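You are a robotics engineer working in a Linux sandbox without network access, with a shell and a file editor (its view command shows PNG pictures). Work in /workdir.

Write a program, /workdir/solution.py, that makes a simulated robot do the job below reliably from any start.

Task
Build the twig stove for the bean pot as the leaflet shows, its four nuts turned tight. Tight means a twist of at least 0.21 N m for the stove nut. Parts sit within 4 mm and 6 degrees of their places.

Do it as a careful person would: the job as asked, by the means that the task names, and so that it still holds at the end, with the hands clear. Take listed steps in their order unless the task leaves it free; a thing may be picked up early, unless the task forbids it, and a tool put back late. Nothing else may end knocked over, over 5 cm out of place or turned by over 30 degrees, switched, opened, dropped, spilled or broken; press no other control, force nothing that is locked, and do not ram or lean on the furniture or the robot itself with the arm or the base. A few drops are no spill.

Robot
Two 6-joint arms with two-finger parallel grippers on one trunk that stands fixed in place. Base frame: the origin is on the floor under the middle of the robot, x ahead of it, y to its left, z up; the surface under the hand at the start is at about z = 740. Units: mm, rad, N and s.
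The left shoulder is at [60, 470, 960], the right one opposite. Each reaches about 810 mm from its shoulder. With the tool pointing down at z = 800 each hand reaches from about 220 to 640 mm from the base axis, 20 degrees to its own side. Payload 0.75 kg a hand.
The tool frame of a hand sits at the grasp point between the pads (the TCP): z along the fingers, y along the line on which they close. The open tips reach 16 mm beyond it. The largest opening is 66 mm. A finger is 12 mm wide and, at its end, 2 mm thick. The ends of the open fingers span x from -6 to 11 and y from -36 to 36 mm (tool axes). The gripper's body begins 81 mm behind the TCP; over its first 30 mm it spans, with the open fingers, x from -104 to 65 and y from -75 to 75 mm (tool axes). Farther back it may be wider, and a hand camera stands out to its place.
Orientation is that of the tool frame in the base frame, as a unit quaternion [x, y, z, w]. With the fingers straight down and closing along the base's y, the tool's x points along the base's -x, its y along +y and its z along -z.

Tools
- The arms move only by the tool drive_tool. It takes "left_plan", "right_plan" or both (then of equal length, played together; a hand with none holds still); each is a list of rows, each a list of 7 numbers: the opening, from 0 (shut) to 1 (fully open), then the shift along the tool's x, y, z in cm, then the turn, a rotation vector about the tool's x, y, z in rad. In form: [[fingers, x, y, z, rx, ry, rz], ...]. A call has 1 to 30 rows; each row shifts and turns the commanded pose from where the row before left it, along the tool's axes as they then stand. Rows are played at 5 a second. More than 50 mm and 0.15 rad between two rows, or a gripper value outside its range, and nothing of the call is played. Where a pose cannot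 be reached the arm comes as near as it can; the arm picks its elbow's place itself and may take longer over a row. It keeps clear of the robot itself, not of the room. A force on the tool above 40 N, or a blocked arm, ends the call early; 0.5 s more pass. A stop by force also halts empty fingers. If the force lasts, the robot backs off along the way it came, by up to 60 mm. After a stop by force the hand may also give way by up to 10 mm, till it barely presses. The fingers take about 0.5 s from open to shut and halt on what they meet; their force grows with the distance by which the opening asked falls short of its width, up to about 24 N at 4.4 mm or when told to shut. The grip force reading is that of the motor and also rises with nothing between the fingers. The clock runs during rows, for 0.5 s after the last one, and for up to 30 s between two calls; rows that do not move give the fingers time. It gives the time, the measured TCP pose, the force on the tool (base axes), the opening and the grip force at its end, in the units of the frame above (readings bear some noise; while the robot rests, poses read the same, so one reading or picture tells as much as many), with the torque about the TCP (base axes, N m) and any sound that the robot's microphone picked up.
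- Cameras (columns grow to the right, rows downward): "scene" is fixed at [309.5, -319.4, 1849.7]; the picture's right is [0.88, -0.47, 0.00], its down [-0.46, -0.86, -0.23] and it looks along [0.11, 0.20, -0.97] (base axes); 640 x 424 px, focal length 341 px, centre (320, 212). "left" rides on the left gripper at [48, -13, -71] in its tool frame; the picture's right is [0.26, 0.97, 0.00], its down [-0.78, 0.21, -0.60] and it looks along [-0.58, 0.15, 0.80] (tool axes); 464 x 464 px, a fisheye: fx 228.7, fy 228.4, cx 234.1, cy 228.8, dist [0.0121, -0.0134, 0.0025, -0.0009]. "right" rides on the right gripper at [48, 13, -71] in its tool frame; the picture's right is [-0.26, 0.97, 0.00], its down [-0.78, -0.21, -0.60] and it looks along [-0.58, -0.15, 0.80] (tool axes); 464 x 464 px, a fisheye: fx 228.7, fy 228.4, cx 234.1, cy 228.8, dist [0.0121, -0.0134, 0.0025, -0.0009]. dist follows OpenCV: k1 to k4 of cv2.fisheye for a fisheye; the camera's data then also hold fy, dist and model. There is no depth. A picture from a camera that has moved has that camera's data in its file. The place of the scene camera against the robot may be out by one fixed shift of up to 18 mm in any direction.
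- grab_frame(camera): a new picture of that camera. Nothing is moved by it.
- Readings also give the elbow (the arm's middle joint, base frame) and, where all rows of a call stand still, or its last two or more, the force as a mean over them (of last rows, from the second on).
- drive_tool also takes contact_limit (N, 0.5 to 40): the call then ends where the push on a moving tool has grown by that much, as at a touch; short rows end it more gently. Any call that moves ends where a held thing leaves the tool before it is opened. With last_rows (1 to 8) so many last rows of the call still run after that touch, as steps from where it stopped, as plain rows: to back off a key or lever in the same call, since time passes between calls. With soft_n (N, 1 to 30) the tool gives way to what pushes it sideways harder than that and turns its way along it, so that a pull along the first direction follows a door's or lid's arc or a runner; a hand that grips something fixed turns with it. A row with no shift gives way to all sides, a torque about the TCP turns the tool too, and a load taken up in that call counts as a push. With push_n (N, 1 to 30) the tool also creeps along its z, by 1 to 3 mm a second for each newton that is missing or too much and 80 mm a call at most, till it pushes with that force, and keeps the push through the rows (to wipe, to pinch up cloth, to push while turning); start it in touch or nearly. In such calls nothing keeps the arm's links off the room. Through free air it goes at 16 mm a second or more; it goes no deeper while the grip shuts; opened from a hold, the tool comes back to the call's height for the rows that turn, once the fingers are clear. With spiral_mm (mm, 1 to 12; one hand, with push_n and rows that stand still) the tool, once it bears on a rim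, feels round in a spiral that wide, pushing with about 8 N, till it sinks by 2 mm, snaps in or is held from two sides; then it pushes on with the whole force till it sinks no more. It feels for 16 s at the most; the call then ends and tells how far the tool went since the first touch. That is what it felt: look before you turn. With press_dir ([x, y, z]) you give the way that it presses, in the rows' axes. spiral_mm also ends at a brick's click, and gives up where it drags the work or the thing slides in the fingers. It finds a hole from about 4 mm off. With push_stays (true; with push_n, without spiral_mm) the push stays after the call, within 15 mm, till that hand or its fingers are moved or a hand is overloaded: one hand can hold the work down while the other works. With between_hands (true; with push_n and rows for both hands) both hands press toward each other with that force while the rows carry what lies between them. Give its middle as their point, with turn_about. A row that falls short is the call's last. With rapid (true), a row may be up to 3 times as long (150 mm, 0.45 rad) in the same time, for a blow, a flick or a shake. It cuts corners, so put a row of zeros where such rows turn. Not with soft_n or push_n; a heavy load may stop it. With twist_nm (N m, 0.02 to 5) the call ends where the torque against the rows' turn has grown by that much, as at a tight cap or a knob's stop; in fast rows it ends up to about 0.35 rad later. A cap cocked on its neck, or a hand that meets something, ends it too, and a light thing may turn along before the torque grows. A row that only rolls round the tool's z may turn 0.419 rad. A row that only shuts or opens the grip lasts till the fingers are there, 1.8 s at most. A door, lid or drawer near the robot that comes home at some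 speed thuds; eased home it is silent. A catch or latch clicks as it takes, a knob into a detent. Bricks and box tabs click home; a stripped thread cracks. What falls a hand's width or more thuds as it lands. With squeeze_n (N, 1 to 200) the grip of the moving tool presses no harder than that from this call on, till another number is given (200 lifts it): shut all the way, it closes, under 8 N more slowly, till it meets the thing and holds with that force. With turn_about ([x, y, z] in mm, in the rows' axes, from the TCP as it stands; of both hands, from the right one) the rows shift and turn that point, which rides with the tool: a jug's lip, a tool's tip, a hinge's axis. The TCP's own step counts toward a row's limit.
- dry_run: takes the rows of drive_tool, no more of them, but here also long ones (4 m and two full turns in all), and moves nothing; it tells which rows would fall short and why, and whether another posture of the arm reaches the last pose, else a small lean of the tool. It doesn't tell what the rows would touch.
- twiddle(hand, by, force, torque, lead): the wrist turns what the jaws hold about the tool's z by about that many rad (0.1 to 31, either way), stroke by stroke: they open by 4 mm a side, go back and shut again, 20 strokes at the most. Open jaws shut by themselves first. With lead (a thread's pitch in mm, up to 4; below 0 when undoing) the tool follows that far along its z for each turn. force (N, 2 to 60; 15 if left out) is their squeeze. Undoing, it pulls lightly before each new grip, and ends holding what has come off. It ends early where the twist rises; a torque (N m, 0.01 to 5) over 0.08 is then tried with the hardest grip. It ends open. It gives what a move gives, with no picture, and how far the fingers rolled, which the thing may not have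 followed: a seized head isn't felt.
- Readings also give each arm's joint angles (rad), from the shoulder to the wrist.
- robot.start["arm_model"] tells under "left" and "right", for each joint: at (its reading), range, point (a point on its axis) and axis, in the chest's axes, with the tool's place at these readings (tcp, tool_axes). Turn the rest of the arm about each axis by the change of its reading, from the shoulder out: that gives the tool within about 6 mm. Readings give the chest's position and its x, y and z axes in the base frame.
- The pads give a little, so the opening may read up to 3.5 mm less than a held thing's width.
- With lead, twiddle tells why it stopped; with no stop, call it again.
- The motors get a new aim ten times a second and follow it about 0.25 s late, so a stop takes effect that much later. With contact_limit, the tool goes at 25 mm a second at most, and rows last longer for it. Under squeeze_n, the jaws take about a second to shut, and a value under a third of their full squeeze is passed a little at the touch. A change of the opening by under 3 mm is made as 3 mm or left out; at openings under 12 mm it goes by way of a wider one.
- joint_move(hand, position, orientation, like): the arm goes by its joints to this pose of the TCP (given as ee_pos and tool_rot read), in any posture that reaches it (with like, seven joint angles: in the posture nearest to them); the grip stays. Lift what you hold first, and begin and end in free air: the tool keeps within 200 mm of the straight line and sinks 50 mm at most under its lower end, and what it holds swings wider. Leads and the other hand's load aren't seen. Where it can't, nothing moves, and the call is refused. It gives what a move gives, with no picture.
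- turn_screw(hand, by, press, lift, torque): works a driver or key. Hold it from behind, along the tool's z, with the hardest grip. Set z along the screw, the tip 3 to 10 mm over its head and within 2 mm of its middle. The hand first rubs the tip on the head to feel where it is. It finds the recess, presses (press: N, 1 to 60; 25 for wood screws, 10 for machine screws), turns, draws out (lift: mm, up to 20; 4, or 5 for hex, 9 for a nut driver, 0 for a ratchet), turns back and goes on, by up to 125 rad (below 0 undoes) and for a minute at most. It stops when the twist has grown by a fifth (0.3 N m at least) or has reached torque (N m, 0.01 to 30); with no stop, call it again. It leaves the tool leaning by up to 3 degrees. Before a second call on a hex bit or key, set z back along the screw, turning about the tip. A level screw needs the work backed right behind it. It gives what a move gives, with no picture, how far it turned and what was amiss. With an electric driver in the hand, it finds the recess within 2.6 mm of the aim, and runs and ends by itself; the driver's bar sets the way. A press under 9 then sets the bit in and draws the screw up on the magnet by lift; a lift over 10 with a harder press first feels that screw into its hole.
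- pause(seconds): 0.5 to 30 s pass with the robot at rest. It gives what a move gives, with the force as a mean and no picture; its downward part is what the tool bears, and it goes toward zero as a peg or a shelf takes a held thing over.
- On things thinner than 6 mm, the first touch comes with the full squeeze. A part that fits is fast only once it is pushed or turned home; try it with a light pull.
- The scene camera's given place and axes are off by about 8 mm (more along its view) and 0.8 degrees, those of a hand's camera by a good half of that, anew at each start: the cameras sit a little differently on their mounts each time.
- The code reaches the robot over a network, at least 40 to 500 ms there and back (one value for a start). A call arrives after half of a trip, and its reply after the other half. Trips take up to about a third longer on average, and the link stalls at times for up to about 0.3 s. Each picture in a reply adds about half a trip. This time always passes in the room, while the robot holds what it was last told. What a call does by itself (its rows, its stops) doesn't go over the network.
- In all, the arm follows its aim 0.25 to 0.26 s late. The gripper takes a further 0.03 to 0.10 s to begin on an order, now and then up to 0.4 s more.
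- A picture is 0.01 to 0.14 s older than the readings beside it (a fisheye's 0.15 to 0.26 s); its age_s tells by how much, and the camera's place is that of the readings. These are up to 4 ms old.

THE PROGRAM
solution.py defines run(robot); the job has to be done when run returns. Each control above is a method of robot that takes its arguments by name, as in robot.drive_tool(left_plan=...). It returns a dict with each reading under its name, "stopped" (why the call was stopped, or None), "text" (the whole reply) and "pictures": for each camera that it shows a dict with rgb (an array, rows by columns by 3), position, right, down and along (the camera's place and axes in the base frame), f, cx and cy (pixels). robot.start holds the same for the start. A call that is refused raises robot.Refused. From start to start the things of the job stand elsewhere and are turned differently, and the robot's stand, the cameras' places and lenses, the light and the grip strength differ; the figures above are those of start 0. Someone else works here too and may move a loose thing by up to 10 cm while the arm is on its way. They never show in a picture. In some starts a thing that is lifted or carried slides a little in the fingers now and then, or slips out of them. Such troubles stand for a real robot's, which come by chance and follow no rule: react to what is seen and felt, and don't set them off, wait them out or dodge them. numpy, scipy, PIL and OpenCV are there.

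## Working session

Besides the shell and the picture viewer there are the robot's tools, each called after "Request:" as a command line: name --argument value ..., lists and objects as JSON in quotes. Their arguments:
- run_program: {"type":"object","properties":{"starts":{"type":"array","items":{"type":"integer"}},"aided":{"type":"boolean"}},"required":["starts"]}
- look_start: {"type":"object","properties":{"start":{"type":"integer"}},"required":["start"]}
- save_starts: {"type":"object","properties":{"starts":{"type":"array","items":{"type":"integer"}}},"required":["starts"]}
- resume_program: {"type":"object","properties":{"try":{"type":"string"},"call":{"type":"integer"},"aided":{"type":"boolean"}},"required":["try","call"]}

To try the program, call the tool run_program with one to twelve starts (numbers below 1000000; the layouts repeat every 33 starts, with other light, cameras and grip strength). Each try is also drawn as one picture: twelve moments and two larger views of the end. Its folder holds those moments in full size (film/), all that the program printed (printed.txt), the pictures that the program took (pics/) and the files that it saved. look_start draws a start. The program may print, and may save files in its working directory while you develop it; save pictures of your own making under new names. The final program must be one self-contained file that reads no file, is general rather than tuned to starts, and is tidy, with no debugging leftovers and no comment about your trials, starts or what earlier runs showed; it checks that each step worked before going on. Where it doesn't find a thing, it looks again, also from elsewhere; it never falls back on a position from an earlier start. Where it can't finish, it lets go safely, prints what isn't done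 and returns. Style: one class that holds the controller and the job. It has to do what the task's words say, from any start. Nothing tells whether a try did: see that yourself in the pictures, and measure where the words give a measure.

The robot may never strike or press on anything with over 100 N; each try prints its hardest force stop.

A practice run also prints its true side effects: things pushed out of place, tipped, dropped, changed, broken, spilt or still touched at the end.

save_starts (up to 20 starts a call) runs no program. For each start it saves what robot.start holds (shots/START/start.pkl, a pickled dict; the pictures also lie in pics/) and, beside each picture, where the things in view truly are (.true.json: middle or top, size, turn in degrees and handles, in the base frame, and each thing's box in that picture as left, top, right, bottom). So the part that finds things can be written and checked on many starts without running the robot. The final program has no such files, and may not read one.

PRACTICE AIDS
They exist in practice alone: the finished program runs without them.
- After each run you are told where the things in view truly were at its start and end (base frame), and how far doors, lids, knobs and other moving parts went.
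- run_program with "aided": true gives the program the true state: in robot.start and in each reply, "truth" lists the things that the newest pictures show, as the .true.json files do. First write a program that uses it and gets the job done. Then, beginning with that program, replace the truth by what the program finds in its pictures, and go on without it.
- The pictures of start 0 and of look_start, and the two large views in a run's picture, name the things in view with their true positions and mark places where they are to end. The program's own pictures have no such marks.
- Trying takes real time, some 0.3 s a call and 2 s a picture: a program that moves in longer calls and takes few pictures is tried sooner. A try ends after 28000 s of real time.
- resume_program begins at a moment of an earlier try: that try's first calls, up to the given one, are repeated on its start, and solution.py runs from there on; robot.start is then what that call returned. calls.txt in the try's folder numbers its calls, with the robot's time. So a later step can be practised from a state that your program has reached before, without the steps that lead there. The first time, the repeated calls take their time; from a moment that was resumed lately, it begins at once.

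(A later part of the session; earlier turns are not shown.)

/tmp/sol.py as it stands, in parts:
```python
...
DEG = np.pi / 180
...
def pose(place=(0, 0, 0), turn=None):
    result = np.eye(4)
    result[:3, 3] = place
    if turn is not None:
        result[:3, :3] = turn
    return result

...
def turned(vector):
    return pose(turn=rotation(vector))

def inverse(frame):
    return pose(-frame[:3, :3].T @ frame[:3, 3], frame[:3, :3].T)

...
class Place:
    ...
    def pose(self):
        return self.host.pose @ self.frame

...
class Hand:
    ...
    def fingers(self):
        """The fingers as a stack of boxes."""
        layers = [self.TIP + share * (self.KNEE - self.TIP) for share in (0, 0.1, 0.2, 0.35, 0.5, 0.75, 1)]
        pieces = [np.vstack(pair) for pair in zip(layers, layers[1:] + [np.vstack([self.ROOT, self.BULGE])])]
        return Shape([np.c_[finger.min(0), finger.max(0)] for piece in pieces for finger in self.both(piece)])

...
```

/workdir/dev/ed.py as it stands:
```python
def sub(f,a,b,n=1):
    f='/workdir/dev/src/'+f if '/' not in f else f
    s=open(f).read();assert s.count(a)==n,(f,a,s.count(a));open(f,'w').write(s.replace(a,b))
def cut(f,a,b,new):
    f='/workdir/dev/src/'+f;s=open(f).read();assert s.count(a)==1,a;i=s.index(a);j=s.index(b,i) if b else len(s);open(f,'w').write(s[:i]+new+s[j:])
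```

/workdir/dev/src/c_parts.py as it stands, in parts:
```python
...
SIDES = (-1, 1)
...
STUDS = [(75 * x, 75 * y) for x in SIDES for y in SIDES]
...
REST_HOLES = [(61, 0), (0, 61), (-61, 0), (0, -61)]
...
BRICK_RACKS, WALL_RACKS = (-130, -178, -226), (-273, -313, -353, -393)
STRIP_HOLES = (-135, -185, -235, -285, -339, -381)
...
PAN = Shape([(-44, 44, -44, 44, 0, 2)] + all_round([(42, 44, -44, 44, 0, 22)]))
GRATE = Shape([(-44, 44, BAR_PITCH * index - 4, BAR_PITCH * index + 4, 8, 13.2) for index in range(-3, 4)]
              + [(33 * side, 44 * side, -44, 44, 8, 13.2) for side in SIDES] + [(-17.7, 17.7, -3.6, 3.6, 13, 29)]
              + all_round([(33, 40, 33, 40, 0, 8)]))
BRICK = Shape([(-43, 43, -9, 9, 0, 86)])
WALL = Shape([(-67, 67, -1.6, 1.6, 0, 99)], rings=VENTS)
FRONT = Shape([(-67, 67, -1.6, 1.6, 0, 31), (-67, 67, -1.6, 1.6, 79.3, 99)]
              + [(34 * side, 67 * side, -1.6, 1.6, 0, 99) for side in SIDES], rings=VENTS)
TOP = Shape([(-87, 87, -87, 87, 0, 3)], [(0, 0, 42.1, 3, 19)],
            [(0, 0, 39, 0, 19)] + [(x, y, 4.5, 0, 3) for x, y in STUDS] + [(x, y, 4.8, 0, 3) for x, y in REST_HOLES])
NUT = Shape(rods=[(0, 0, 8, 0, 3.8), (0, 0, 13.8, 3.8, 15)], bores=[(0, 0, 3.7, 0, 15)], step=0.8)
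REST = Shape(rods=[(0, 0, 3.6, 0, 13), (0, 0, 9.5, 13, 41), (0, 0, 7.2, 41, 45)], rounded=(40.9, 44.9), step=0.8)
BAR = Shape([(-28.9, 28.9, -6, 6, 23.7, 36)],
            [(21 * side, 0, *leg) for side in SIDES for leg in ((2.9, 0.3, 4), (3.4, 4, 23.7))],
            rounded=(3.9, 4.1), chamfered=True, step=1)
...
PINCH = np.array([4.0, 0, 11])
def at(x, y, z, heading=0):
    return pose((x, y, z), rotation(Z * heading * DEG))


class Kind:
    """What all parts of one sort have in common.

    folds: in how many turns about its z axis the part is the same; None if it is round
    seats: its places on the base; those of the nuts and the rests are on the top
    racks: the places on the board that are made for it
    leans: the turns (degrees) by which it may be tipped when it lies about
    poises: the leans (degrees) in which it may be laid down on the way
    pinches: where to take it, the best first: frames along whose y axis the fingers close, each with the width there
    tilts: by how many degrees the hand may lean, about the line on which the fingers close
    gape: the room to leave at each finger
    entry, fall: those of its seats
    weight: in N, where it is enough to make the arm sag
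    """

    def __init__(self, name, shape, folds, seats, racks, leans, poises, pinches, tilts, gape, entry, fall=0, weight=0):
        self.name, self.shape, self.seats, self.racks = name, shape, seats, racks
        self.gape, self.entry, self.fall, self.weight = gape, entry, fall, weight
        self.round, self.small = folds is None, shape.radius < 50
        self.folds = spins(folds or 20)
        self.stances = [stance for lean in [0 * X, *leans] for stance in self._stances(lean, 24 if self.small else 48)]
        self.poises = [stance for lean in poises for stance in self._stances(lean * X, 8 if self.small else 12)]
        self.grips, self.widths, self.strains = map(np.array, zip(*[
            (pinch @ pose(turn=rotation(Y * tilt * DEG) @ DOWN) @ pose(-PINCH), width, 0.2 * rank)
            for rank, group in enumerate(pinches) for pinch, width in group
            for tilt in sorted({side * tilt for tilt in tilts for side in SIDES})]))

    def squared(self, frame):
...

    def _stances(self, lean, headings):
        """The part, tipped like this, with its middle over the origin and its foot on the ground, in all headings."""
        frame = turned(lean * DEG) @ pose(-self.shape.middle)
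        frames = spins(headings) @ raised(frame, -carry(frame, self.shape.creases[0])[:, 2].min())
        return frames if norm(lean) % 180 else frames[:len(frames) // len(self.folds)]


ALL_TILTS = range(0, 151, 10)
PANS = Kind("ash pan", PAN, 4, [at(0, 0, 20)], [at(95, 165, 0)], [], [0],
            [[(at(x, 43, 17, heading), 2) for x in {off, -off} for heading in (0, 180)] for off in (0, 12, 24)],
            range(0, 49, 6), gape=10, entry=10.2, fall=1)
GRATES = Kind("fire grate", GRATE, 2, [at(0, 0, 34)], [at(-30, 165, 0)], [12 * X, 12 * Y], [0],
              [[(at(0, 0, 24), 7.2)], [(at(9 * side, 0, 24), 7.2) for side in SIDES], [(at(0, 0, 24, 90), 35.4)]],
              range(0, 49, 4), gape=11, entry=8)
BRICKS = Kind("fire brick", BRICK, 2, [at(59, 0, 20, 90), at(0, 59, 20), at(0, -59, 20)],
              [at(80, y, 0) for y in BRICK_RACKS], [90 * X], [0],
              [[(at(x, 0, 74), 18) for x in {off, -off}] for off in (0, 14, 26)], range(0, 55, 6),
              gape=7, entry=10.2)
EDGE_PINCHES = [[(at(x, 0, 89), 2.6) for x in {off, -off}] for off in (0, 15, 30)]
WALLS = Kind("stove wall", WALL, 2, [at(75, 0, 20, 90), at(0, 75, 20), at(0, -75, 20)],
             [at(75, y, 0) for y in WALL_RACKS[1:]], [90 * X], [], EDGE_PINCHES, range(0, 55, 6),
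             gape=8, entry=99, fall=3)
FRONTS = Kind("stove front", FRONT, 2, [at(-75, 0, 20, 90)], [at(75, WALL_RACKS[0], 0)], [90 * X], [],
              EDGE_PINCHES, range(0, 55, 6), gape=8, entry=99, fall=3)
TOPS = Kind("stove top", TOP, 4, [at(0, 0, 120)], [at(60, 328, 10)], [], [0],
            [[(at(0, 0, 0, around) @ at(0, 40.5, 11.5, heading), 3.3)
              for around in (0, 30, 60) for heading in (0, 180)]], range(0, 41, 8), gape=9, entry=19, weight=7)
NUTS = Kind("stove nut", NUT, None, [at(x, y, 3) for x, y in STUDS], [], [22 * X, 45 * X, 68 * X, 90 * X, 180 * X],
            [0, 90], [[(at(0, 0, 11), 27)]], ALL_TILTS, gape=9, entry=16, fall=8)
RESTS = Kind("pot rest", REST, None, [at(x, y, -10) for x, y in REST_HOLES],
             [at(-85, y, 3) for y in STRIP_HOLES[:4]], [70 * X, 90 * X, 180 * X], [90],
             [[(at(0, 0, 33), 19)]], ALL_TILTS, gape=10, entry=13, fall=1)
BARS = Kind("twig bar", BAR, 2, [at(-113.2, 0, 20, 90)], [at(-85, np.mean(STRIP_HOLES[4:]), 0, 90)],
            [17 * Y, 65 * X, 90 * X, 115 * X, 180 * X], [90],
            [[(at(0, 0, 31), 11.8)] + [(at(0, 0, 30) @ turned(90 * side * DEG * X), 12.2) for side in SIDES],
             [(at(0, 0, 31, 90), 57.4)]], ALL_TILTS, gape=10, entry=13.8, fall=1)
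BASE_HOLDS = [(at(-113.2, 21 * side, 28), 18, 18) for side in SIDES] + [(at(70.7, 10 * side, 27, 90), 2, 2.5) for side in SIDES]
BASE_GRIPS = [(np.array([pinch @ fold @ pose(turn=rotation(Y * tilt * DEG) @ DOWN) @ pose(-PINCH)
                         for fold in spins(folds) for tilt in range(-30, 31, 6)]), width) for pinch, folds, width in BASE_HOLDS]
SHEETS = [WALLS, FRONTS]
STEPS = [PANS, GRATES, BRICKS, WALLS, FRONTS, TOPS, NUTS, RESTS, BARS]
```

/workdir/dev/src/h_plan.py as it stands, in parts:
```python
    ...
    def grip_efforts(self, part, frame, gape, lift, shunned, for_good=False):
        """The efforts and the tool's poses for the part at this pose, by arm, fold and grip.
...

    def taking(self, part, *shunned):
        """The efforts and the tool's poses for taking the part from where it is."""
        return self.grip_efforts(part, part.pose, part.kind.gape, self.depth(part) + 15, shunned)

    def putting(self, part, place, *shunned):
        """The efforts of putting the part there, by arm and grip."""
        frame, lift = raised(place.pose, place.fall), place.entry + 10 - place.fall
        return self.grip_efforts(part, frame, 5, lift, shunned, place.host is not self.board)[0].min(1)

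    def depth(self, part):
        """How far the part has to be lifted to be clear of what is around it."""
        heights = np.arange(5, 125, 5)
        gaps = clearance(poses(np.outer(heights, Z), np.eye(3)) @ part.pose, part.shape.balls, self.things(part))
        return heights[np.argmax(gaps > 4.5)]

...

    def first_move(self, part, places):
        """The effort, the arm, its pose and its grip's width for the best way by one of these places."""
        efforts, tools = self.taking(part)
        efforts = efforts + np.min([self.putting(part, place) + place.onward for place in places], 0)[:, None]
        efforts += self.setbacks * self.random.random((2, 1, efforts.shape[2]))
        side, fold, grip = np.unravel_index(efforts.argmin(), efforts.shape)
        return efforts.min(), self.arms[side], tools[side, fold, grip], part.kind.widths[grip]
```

View /workdir/view/a.png

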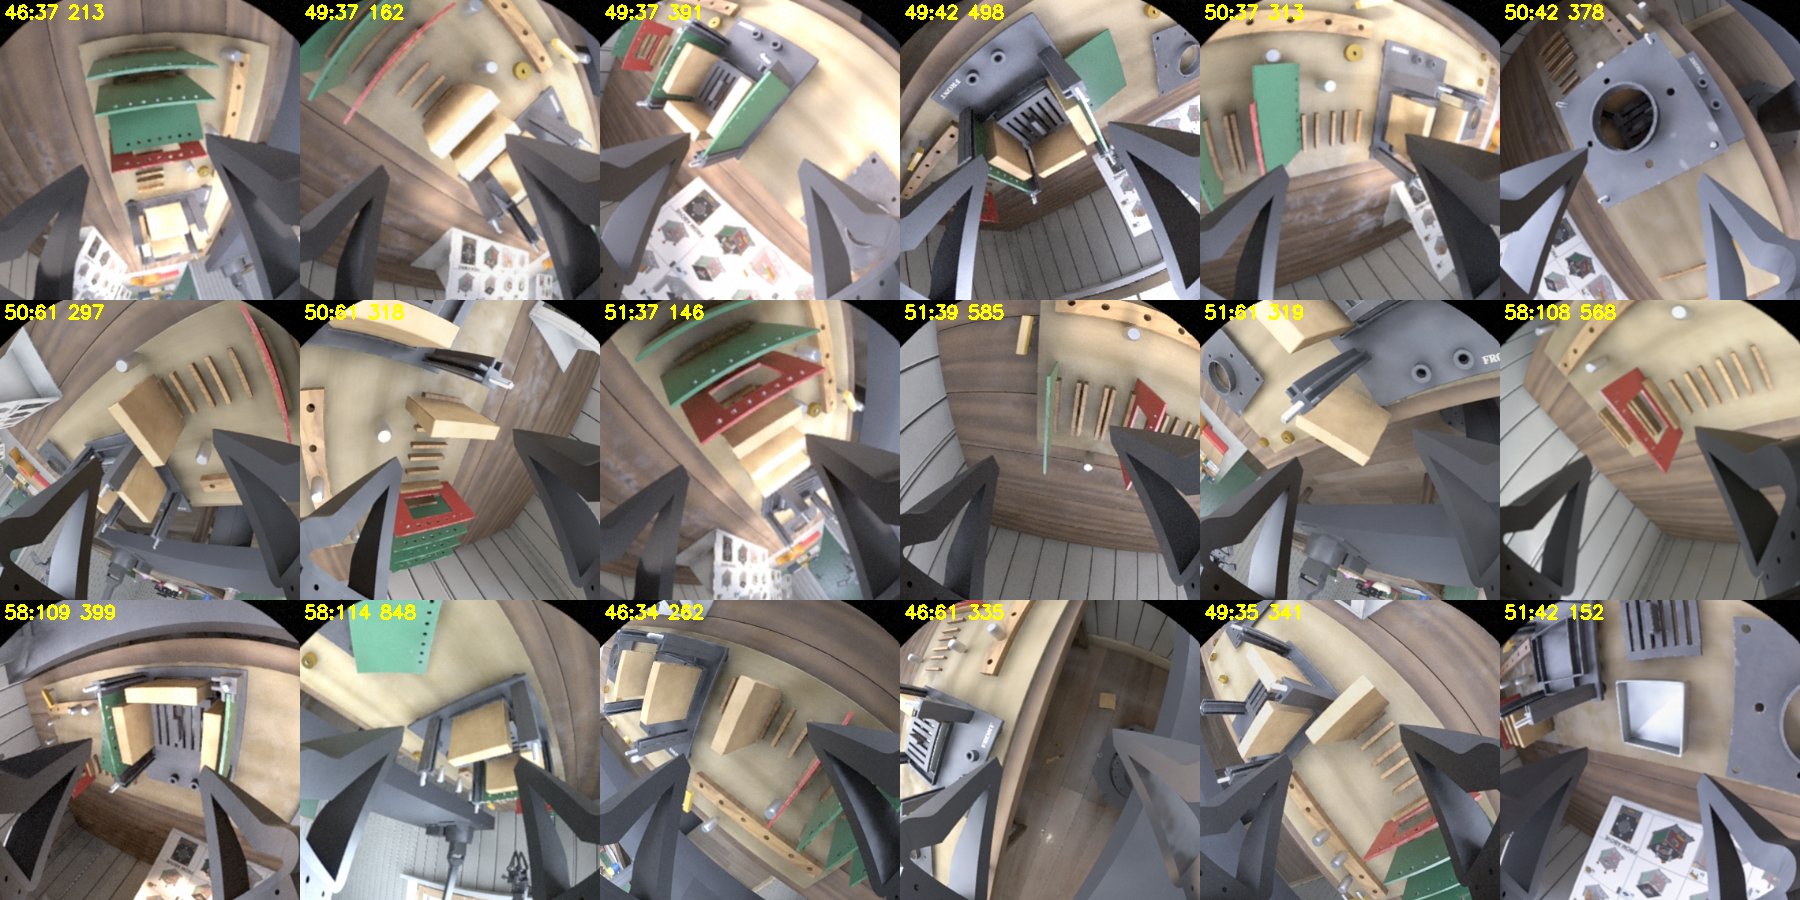

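```bash
cd /workdir/dev; cp -r src old/src_060; cat > /tmp/e.py <<'E'
from ed import sub, cut
sub('c_parts.py','''    pinches: where to take it, the best first: frames along whose y axis the fingers close, each with the width there
''','''    pinches: where to take it: frames along whose y axis the fingers close, each with the width there and an effort
''')
sub('c_parts.py','''@ pose(-PINCH), width, 0.2 * rank)
            for rank, group in enumerate(pinches) for pinch, width in group
            for tilt in sorted({side * tilt for tilt in tilts for side in SIDES})]))
''','''@ pose(-PINCH), width, strain)
            for pinch, width, strain in pinches for tilt in sorted({side * tilt for tilt in tilts for side in SIDES})]))
''')
sub('c_parts.py','''    def _stances(self''','''    def askew(self, skew):
        """How a slab seems to lie to fingers that pinch its top edge at this angle, and how much thicker it seems."""
        _, half, top = self.shape.bounds[1]
        extra = 16 * np.tan(abs(skew)) + 2 * half * (1 / np.cos(skew) - 1)
        corner = pose((0, np.sign(skew) * half, top))
        return corner @ turned(X * skew) @ pose(-Y * np.sign(skew) * extra / 2) @ inverse(corner), extra

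    def _stances(self''')
cut('c_parts.py','ALL_TILTS = ','BASE_HOLDS','''ALL_TILTS = range(0, 151, 10)
PANS = Kind("ash pan", PAN, 4, [at(0, 0, 20)], [at(95, 165, 0)], [], [0],
            [(at(x, 43, 17, heading), 2, abs(x) / 60) for x in range(-24, 25, 12) for heading in (0, 180)],
            range(0, 49, 6), gape=10, entry=10.2, fall=1)
GRATES = Kind("fire grate", GRATE, 2, [at(0, 0, 34)], [at(-30, 165, 0)], [12 * X, 12 * Y], [0],
              [(at(x, 0, 24), 7.2, abs(x) / 45) for x in (-9, 0, 9)] + [(at(0, 0, 24, 90), 35.4, 0.4)],
              range(0, 49, 4), gape=11, entry=8)
SLAB_LEANS = [lean * X for lean in (18, 36, 54, 72, 90)]
BRICKS = Kind("fire brick", BRICK, 2, [at(59, 0, 20, 90), at(0, 59, 20), at(0, -59, 20)],
              [at(80, y, 0) for y in BRICK_RACKS], SLAB_LEANS, [0],
              [(at(x, 0, 74), 18, abs(x) / 67) for x in (-26, -14, 0, 14, 26)], range(0, 55, 6), gape=7, entry=10.2)
EDGE_PINCHES = [(at(x, 0, 89), 2.6, abs(x) / 75) for x in range(-30, 31, 15)]
WALLS = Kind("stove wall", WALL, 2, [at(75, 0, 20, 90), at(0, 75, 20), at(0, -75, 20)],
             [at(75, y, 0) for y in WALL_RACKS[1:]], SLAB_LEANS, [], EDGE_PINCHES, range(0, 55, 6),
             gape=8, entry=99, fall=3)
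FRONTS = Kind("stove front", FRONT, 2, [at(-75, 0, 20, 90)], [at(75, WALL_RACKS[0], 0)], SLAB_LEANS, [],
              EDGE_PINCHES, range(0, 55, 6), gape=8, entry=99, fall=3)
TOPS = Kind("stove top", TOP, 4, [at(0, 0, 120)], [at(60, 328, 10)], [], [0],
            [(at(0, 0, 0, around) @ at(0, 40.5, 11.5, heading), 3.3, 0)
             for around in (0, 30, 60) for heading in (0, 180)], range(0, 41, 8), gape=9, entry=19, weight=7)
NUTS = Kind("stove nut", NUT, None, [at(x, y, 3) for x, y in STUDS], [], [22 * X, 45 * X, 68 * X, 90 * X, 180 * X],
            [0, 90], [(at(0, 0, 11), 27, 0)], ALL_TILTS, gape=9, entry=16, fall=8)
RESTS = Kind("pot rest", REST, None, [at(x, y, -10) for x, y in REST_HOLES],
             [at(-85, y, 3) for y in STRIP_HOLES[:4]], [70 * X, 90 * X, 180 * X], [90],
             [(at(0, 0, 33), 19, 0)], ALL_TILTS, gape=10, entry=13, fall=1)
BARS = Kind("twig bar", BAR, 2, [at(-113.2, 0, 20, 90)], [at(-85, np.mean(STRIP_HOLES[4:]), 0, 90)],
            [17 * Y, 65 * X, 90 * X, 115 * X, 180 * X], [90],
            [(at(0, 0, 31), 11.8, 0), (at(0, 0, 31, 90), 57.4, 0.2)]
            + [(at(0, 0, 30) @ turned(side * angle * DEG * X), width, strain) for side in SIDES
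               for angle, width, strain in ((90, 12.2, 0), (45, 16, 10), (135, 16, 10))],
            ALL_TILTS, gape=10, entry=13.8, fall=1)
''')
sub('c_parts.py','''SHEETS = [WALLS, FRONTS]
''','''SHEETS, SLABS = [WALLS, FRONTS], [BRICKS, WALLS, FRONTS]
''')
sub('h_plan.py','''    def taking(self, part, *shunned):
        """The efforts and the tool's poses for taking the part from where it is."""
        return self.grip_efforts(part, part.pose, part.kind.gape, self.depth(part) + 15, shunned)
''','''    def taking(self, part, *shunned):
        """The efforts and the tool's poses for taking the part from where it is."""
        return self.grip_efforts(part, part.pose, part.kind.gape, self.depth(part) + 15, shunned)

    def prising(self, part, skew):
        """The efforts and the tool's poses for pinching a slab askew and raising it till it lies along the fingers."""
        seeming, extra = part.kind.askew(skew)
        efforts, tools = self.grip_efforts(part, part.pose @ seeming, part.kind.gape + extra / 2, 28, ())
        return efforts + self.grip_efforts(part, part.pose @ turned(X * skew), 0, 40, ())[0] + 10 * skew ** 2, tools
''')
cut('h_plan.py','    def first_move',None,'''    def first_move(self, part, places):
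        """The effort, the arm, its pose, and its grip's width and skew for the best way by one of these places.

        A slab that has fallen over may be pinched askew, and any edge of a brick will do as its top.
        """
        kind, frames, skews, options = part.kind, [part.pose], [0], []
        onward = np.min([self.putting(part, place) + place.onward for place in places], 0)[:, None]
        onward += self.setbacks * self.random.random(onward.shape)
        if kind in SLABS and part.pose[2, 2] < 0.98:
            skews = np.arange(-60, 61, 10) * DEG
            frames = [part.pose @ pose(kind.shape.middle) @ turned(Y * quarter * np.pi / 2) @ pose(-kind.shape.middle)
                      for quarter in range(4 if kind is BRICKS else 1)]
        for part.pose, skew in itertools.product(frames, skews):
            efforts, tools = self.prising(part, skew) if skew else self.taking(part)
            best = side, _, grip = np.unravel_index((efforts + onward).argmin(), efforts.shape)
            options.append((part.pose, (efforts + onward)[best], self.arms[side], tools[best], kind.widths[grip], skew))
        part.pose, *plan = min(options, key=lambda option: option[1])
        return plan

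''')
E
python - < /tmp/e.py; cat ed.py; sed -n 1,290p src/d_vision.py
```

```text
def sub(f,a,b,n=1):
    f='/workdir/dev/src/'+f if '/' not in f else f
    s=open(f).read();assert s.count(a)==n,(f,a,s.count(a));open(f,'w').write(s.replace(a,b))
def cut(f,a,b,new):
    f='/workdir/dev/src/'+f;s=open(f).read();assert s.count(a)==1,a;i=s.index(a);j=s.index(b,i) if b else len(s);open(f,'w').write(s[:i]+new+s[j:])
# ---------------------------------------------------------------------------------- pictures

class Picture:
    """A camera's picture and its edges; `frame` is the pose of the camera."""

    DIRECTIONS = 8
    CONTRAST = 0.025
    PINHOLE = (1 / 3, 2 / 15, 17 / 315, 62 / 2835)

    def __init__(self, data):
        rgb = np.asarray(data["rgb"], np.float32)
        self.rgb = np.asarray(data["rgb"], np.uint8) #DEV
        axes = np.array([data["right"], data["down"], data["along"]]).T
        self.frame = pose(data["position"], Rotation.from_matrix(axes).as_matrix())
        self.focal = np.array([data["f"], data.get("fy", data["f"])], np.float32)
        self.centre = np.array([data["cx"], data["cy"]], np.float32)
        self.bend = np.float32([*data.get("dist", self.PINHOLE)[::-1], 1])
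        rows, columns = np.indices(rgb.shape[:2])
        self.clear = np.hypot(columns - self.centre[0], rows - self.centre[1]) < 1.065 * self.focal[0]
        self.clear[[0, 1, -2, -1]] = self.clear[:, [0, 1, -2, -1]] = False
        self.shade = cv2.GaussianBlur(np.log(rgb + 60), (0, 0), 0.6)
        self.arm = self.joints = None

    @property
    def eye(self):
        return self.frame[:3, 3]

    def cover(self, corners):
        """Masks what a convex piece with these corners hides."""
        depth = unit(corners.mean(0))
        flat = corners / (corners @ depth)[:, None]
        rim = flat[cv2.convexHull(np.float32(np.cross(flat, depth)[:, :2]), returnPoints=False)[:, 0]]
        rim = np.linspace(rim, np.roll(rim, -1, 0), 6, endpoint=False, axis=1).reshape(-1, 3)
        border = [np.round(self.pixels(rim)).astype(np.int32)]
        hidden = cv2.fillPoly(np.zeros(self.clear.shape, np.uint8), border, 1)
        self.clear &= cv2.polylines(hidden, border, True, 1, 5) == 0

    def pixels(self, points):
        """Where points of the camera's frame show."""
        aside = np.sqrt(points[..., 0] ** 2 + points[..., 1] ** 2 + 1e-12)
        angle = np.arctan2(aside, points[..., 2])
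        scale = angle * np.polyval(self.bend, np.minimum(angle, 1.4) ** 2) / aside
        return points[..., :2] * scale[..., None] * self.focal + self.centre

    def cells(self, pixels):
        rows, columns = self.clear.shape
        return (np.clip(pixels[..., 1] + 0.5, 0, rows - 1).astype(int),
                np.clip(pixels[..., 0] + 0.5, 0, columns - 1).astype(int))

    def shows(self, points, things=()):
        """Which points of the base frame are in view."""
        shown = self.clear[self.cells(self.pixels(carry(inverse(self.frame), points)))]
        shown[shown] = ~screened(points[shown], self.eye, things)
        return shown

    def _worth(self, strength):
        return strength ** 2 / (strength ** 2 + self.CONTRAST ** 2)

    @cached_property
    def edge_nearness(self):
        """For each direction, a map that is high on edges that face that way and fades off them."""
        across = cv2.Sobel(self.shade, -1, 1, 0, scale=1 / 8)
        down = cv2.Sobel(self.shade, -1, 0, 1, scale=1 / 8)
        mean = np.full((1, 3), 1 / 3)
        xx, yy, xy = (cv2.transform(a * b, mean) for a, b in ((across, across), (down, down), (across, down)))
        strength, facing = np.sqrt(xx + yy), np.arctan2(2 * xy, xx - yy) / 2
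        rows, columns = np.indices(strength.shape, np.float32)
        dx, dy = np.cos(facing), np.sin(facing)
        beside = np.maximum(cv2.remap(strength, columns + dx, rows + dy, cv2.INTER_LINEAR),
                            cv2.remap(strength, columns - dx, rows - dy, cv2.INTER_LINEAR))
        crest = (strength >= beside) & self.clear
        worth, facing = self._worth(strength[crest]), facing[crest]
        kernels = [cv2.getStructuringElement(kind, (3, 3)) for kind in (cv2.MORPH_CROSS, cv2.MORPH_RECT)]
        maps = np.zeros((self.DIRECTIONS, *strength.shape), np.float32)
        for index, layer in enumerate(maps):
            layer[crest] = worth * np.cos(facing - index * np.pi / self.DIRECTIONS) ** 8
            for kernel in kernels * 3:
                np.maximum(layer, 0.72 * cv2.dilate(layer, kernel), out=layer)
        maps[:, ~self.clear] = 0.2
        return maps

    def explained(self, things, width):
        """For each direction, a map of the strips along those edges of the things that face that way."""
        maps = np.zeros((self.DIRECTIONS, *self.clear.shape), np.uint8)
        for thing in things:
            maps[Trace(self, thing.shape, thing.pose, [other for other in things if other is not thing], 3000).cells] = 1
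        maps |= np.roll(maps, 1, 0) | np.roll(maps, -1, 0)
        return np.array([cv2.dilate(layer, np.ones((width, width))) for layer in maps], bool)

    def enclosure(self, known):
        """A map that is high inside small closed outlines, other than those of the known things."""
        narrow, long = [], []
        for index, layer in enumerate(np.maximum(self.edge_nearness - 0.3, 0) / 0.7 * ~self.explained(known, 7)):
            way, sides = rotation(Z * index * np.pi / self.DIRECTIONS)[:2, 0], []
            for reach in (15, -15, 26, -26):
                ends = np.round(26 + np.outer([2 * np.sign(reach), reach], way)).astype(int).tolist()
                sides.append(cv2.dilate(layer, cv2.line(np.zeros((53, 53), np.uint8), *ends, 1)).clip(0))
            narrow.append(np.sqrt(sides[0] * sides[1]))
            long.append((sides[2] + sides[3]) / 2)
        return np.sqrt(cv2.GaussianBlur(np.max(narrow * np.roll(long, self.DIRECTIONS // 2, 0), 0), (0, 0), 1.5))

    def edges_across(self, pixels, normals, reach):
        """Offsets and worth of the edges that cross each normal within so many pixels."""
        offsets = np.arange(-reach - 1, reach + 1.1, 0.5)
        line = pixels[:, None] + offsets[:, None] * normals[:, None]
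        aside = (normals[:, ::-1] * [1.2, -1.2])[:, None]
        left, middle, right = (cv2.remap(self.shade, (line + side * aside).astype(np.float32), None, cv2.INTER_CUBIC)
                               for side in (-1, 0, 1))
        profile = (left + middle + right) / 3
        strength = norm(profile[:, 2:] - profile[:, :-2]) / 3 ** 0.5
        skew = norm(right - left)[:, 2:-2] / 3 ** 0.5 / 2.4
        before, peak, after = strength[:, :-2], strength[:, 1:-1], strength[:, 2:]
        crest = (peak > before) & (peak >= after) & (skew < 0.7 * peak) & self.clear[self.cells(line[:, 2:-2])]
        worth = self._worth(peak) * crest * (peak / (strength.max(1, keepdims=True) + 1e-9)) ** 0.3
        places = offsets[2:-2] + crest * 0.25 * (after - before) / np.maximum(2 * peak - before - after, 1e-9)
        best = np.argsort(-worth, axis=1)[:, :3]
        return np.take_along_axis(places, best, 1), np.take_along_axis(worth, best, 1)


class Trace:
    """Evenly spread points of as much of a shape's outline as a picture can show."""

    def __init__(self, picture, shape, frame, others, most):
        self.picture, self.back = picture, inverse(picture.frame)
        eye, seen = carry(inverse(frame), picture.eye), self.back @ frame
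        points, runs = shape.outline(eye)
        pixels = picture.pixels(carry(seen, points))
        strokes = picture.pixels(carry(seen, points + runs)) - pixels
        lengths = norm(strokes) * picture.clear[picture.cells(pixels)]
        spacing = max(2.0, lengths.sum() / most)
        chosen = np.diff(np.floor(np.cumsum(np.minimum(lengths, spacing)) / spacing), prepend=0) > 0
        chosen[chosen] = ~shape.hides(points[chosen], eye)
        chosen[chosen] = ~screened(carry(frame, points[chosen]), picture.eye, others)
        self.points, self.runs = points[chosen], runs[chosen]
        self.length = np.maximum(lengths[chosen], spacing).sum()
        facing = np.arctan2(-strokes[chosen, 0], strokes[chosen, 1]) / np.pi
        self.facing = np.round(facing * picture.DIRECTIONS).astype(int) % picture.DIRECTIONS
        self.cells = (self.facing, *picture.cells(pixels[chosen]))

    def __len__(self):
        return len(self.points)

    def nearness(self, frames):
        """For each of some poses near the trace's own, how near its points lie to edges, summed up."""
        pixels = self.picture.pixels(carry_all(np.float32(self.back @ frames), np.float32(self.points)))
        return self.picture.edge_nearness[(self.facing, *self.picture.cells(pixels))].sum(1)

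    def project(self, frame):
        """Pixels and normals of the points, and how the pixels move with the pose."""
        frame = self.back @ frame
        seen = carry(frame, self.points)
        pixels = self.picture.pixels(seen)
        slope = np.stack([self.picture.pixels(seen + 0.01 * axis) - pixels for axis in frame[:3, :3].T], -1) * 100
        along = unit(np.einsum("nij,nj->ni", slope, self.runs))
        return pixels, along[:, ::-1] * [1, -1], np.concatenate([slope, np.cross(self.points[:, None], slope)], 2)

    def edges(self, frame, reach):
        """How the points move across the outline with the pose, and the edges that lie that way.

        At a short reach, an edge counts only for the line of the outline that it is nearest to.
        """
        pixels, normals, motion = self.project(frame)
        motion = np.einsum("ni,nij->nj", normals, motion)
        places, worth = self.picture.edges_across(pixels, normals, reach)
        if reach <= 3:
            pixels, normals = np.float32(pixels), np.float32(normals)
            tangents = normals[:, ::-1] * np.float32([1, -1])
            across, along = (ways @ pixels.T - (ways * pixels).sum(1, keepdims=True) for ways in (normals, tangents))
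            across *= (np.abs(along) < 0.6 * self.length / len(self)) & (np.abs(normals @ normals.T) > 0.9)
            worth *= places < 0.6 * np.where(across > 0.8, across, np.inf).min(1, keepdims=True)
            worth *= places > 0.6 * np.where(across < -0.8, across, -np.inf).max(1, keepdims=True)
        return motion, places, worth


class Match:
    """A shape's pose as fitted to pictures.

    `share` is how much of its visible outline lies on their edges, `length` that outline's length
    in pixels, `information` what the pictures alone tell of the pose, and `surprise` how far the
    pose is from the one expected, in squared deviations.
    """

    def __init__(self, frame, share=0.0, length=0.0, information=np.zeros((6, 6)), surprise=0.0):
        self.pose, self.share, self.length = frame, share, length
        self.information, self.surprise = information, surprise

    @property
    def merit(self):
        return self.share - 0.002 * self.surprise * (1 + self.surprise / 8)


class Fit:
    """Fits a shape to the edges of some pictures, near a guess of its pose with a given covariance."""

    def __init__(self, pictures, shape, guess, spread, others=()):
        self.pictures, self.shape, self.others = pictures, shape, others
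        self.guess, self.spread, self.firmness = guess, spread, np.linalg.inv(spread)

    def _traces(self, frame, most):
        most = max(100, most / max(1, len(self.pictures)))
        traces = (Trace(picture, self.shape, frame, self.others, most) for picture in self.pictures)
        return [trace for trace in traces if len(trace) >= 10]

    def _search(self, traces, count):
        """Promising poses, by annealed random search."""
        random, total = np.random.default_rng(0), sum(map(len, traces))
        root = np.linalg.cholesky(self.spread)
        scaled = np.vstack([trace.project(self.guess)[2] for trace in traces]).reshape(-1, 6) @ root
        sizes, ways = np.linalg.eigh(scaled.T @ scaled / total)
        sizes, root = np.sqrt(np.maximum(sizes, 1e-9)), root @ ways

        def frames(draws):
            changes = draws @ root.T
            return self.guess @ poses(changes[:, :3], Rotation.from_rotvec(changes[:, 3:]).as_matrix())

        def scores(draws):
            tried = frames(draws)
            return sum(trace.nearness(tried) for trace in traces) / total - 0.002 * (draws ** 2).sum(1)

        draws = random.normal(size=(int(np.clip(12 * np.prod(1 + sizes / 2), 200, 2500)), 6))
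        draws[0] = 0
        values = scores(draws)
        for keep, tries, stride in ((24, 16, 3.0), (14, 20, 2.0), (8, 24, 1.2), (count, 30, 0.7)):
            leaders = []
            for index in np.argsort(-values)[:200]:
                if len(leaders) < keep and (norm((draws[leaders] - draws[index]) * sizes) > 2.5).all():
                    leaders.append(index)
            steps = random.normal(size=(len(leaders), tries, 6)) * np.minimum(0.6 * stride / sizes, 0.6)
            steps[:, 0] = 0
            trials = draws[leaders, None] + steps
            values = scores(trials.reshape(-1, 6)).reshape(-1, tries)
            draws, values = trials[np.arange(len(leaders)), values.argmax(1)], values.max(1)
        return list(frames(draws[values > 0.8 * values.max() - 0.01]))

    def _settle(self, traces, frame, widths):
        """Draws the outline onto the nearest edges, heeding ever nearer ones."""
        edges = [trace.edges(frame, round(2 * widths[0] + 1)) for trace in traces]
        motion, places, worth = (np.vstack(column) for column in zip(*edges))
        before, change = to_change(inverse(self.guess) @ frame), np.zeros(6)
        trust = min(1.0, 150 / len(places)) / 0.6 ** 2
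        for width in widths:
            misses = places - (motion @ change)[:, None]
            likely = worth * np.exp(-0.5 * (misses / width) ** 2)
            weights = likely / (likely.sum(1, keepdims=True) + 0.15) * trust
            information = motion.T @ (weights.sum(1)[:, None] * motion)
            pull = motion.T @ (weights * misses).sum(1) - self.firmness @ (before + change)
            change = change + np.linalg.solve(information + self.firmness, pull)
        share = (worth * np.exp(-0.5 * ((places - (motion @ change)[:, None]) / 0.9) ** 2)).max(1).mean()
        length, total = sum(trace.length for trace in traces), before + change
        return Match(frame @ from_change(change), share, length, information, total @ self.firmness @ total)

    def best(self, rivals=4):
        """The best match, after so many rival poses have been followed up."""
        few, traces = self._traces(self.guess, 220), self._traces(self.guess, 450)
        if not few or not traces:
            return Match(self.guess)
        starts = self._search(few, rivals) + [self.guess]
        best = max((self._settle(traces, start, (2, 2, 1.5, 1.5, 1, 1, 1)) for start in starts), key=merit)
        traces = self._traces(best.pose, 900)
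        if not traces:
            return Match(self.guess)
        for widths in ((1.5, 1.5, 1.2, 1, 1), (1, 0.8, 0.7, 0.7), (0.7, 0.7, 0.7)):
            best = self._settle(traces, best.pose, widths)
        return best


def merit(match):
    return match.merit


def support(match):
    """How much more of the pictures' edges the match explains than chance would."""
    return (match.share - 0.33) * match.length


def scan(pictures, shape, stances, places, others=(), most=60):
    """Tries each stance of the shape at all of some neighbouring places; gives scores and poses, best first."""
    found = []
    for stance in stances:
        frames = poses(places + stance[:3, 3], stance[:3, :3])
        traces = [Trace(picture, shape, pose(places.mean(0)) @ stance, others, most) for picture in pictures]
        scores = sum(trace.nearness(frames) for trace in traces) / (sum(map(len, traces)) + 10)
        found.append((scores.max(), frames[scores.argmax()]))
    return sorted(found, key=lambda pair: -pair[0])
```

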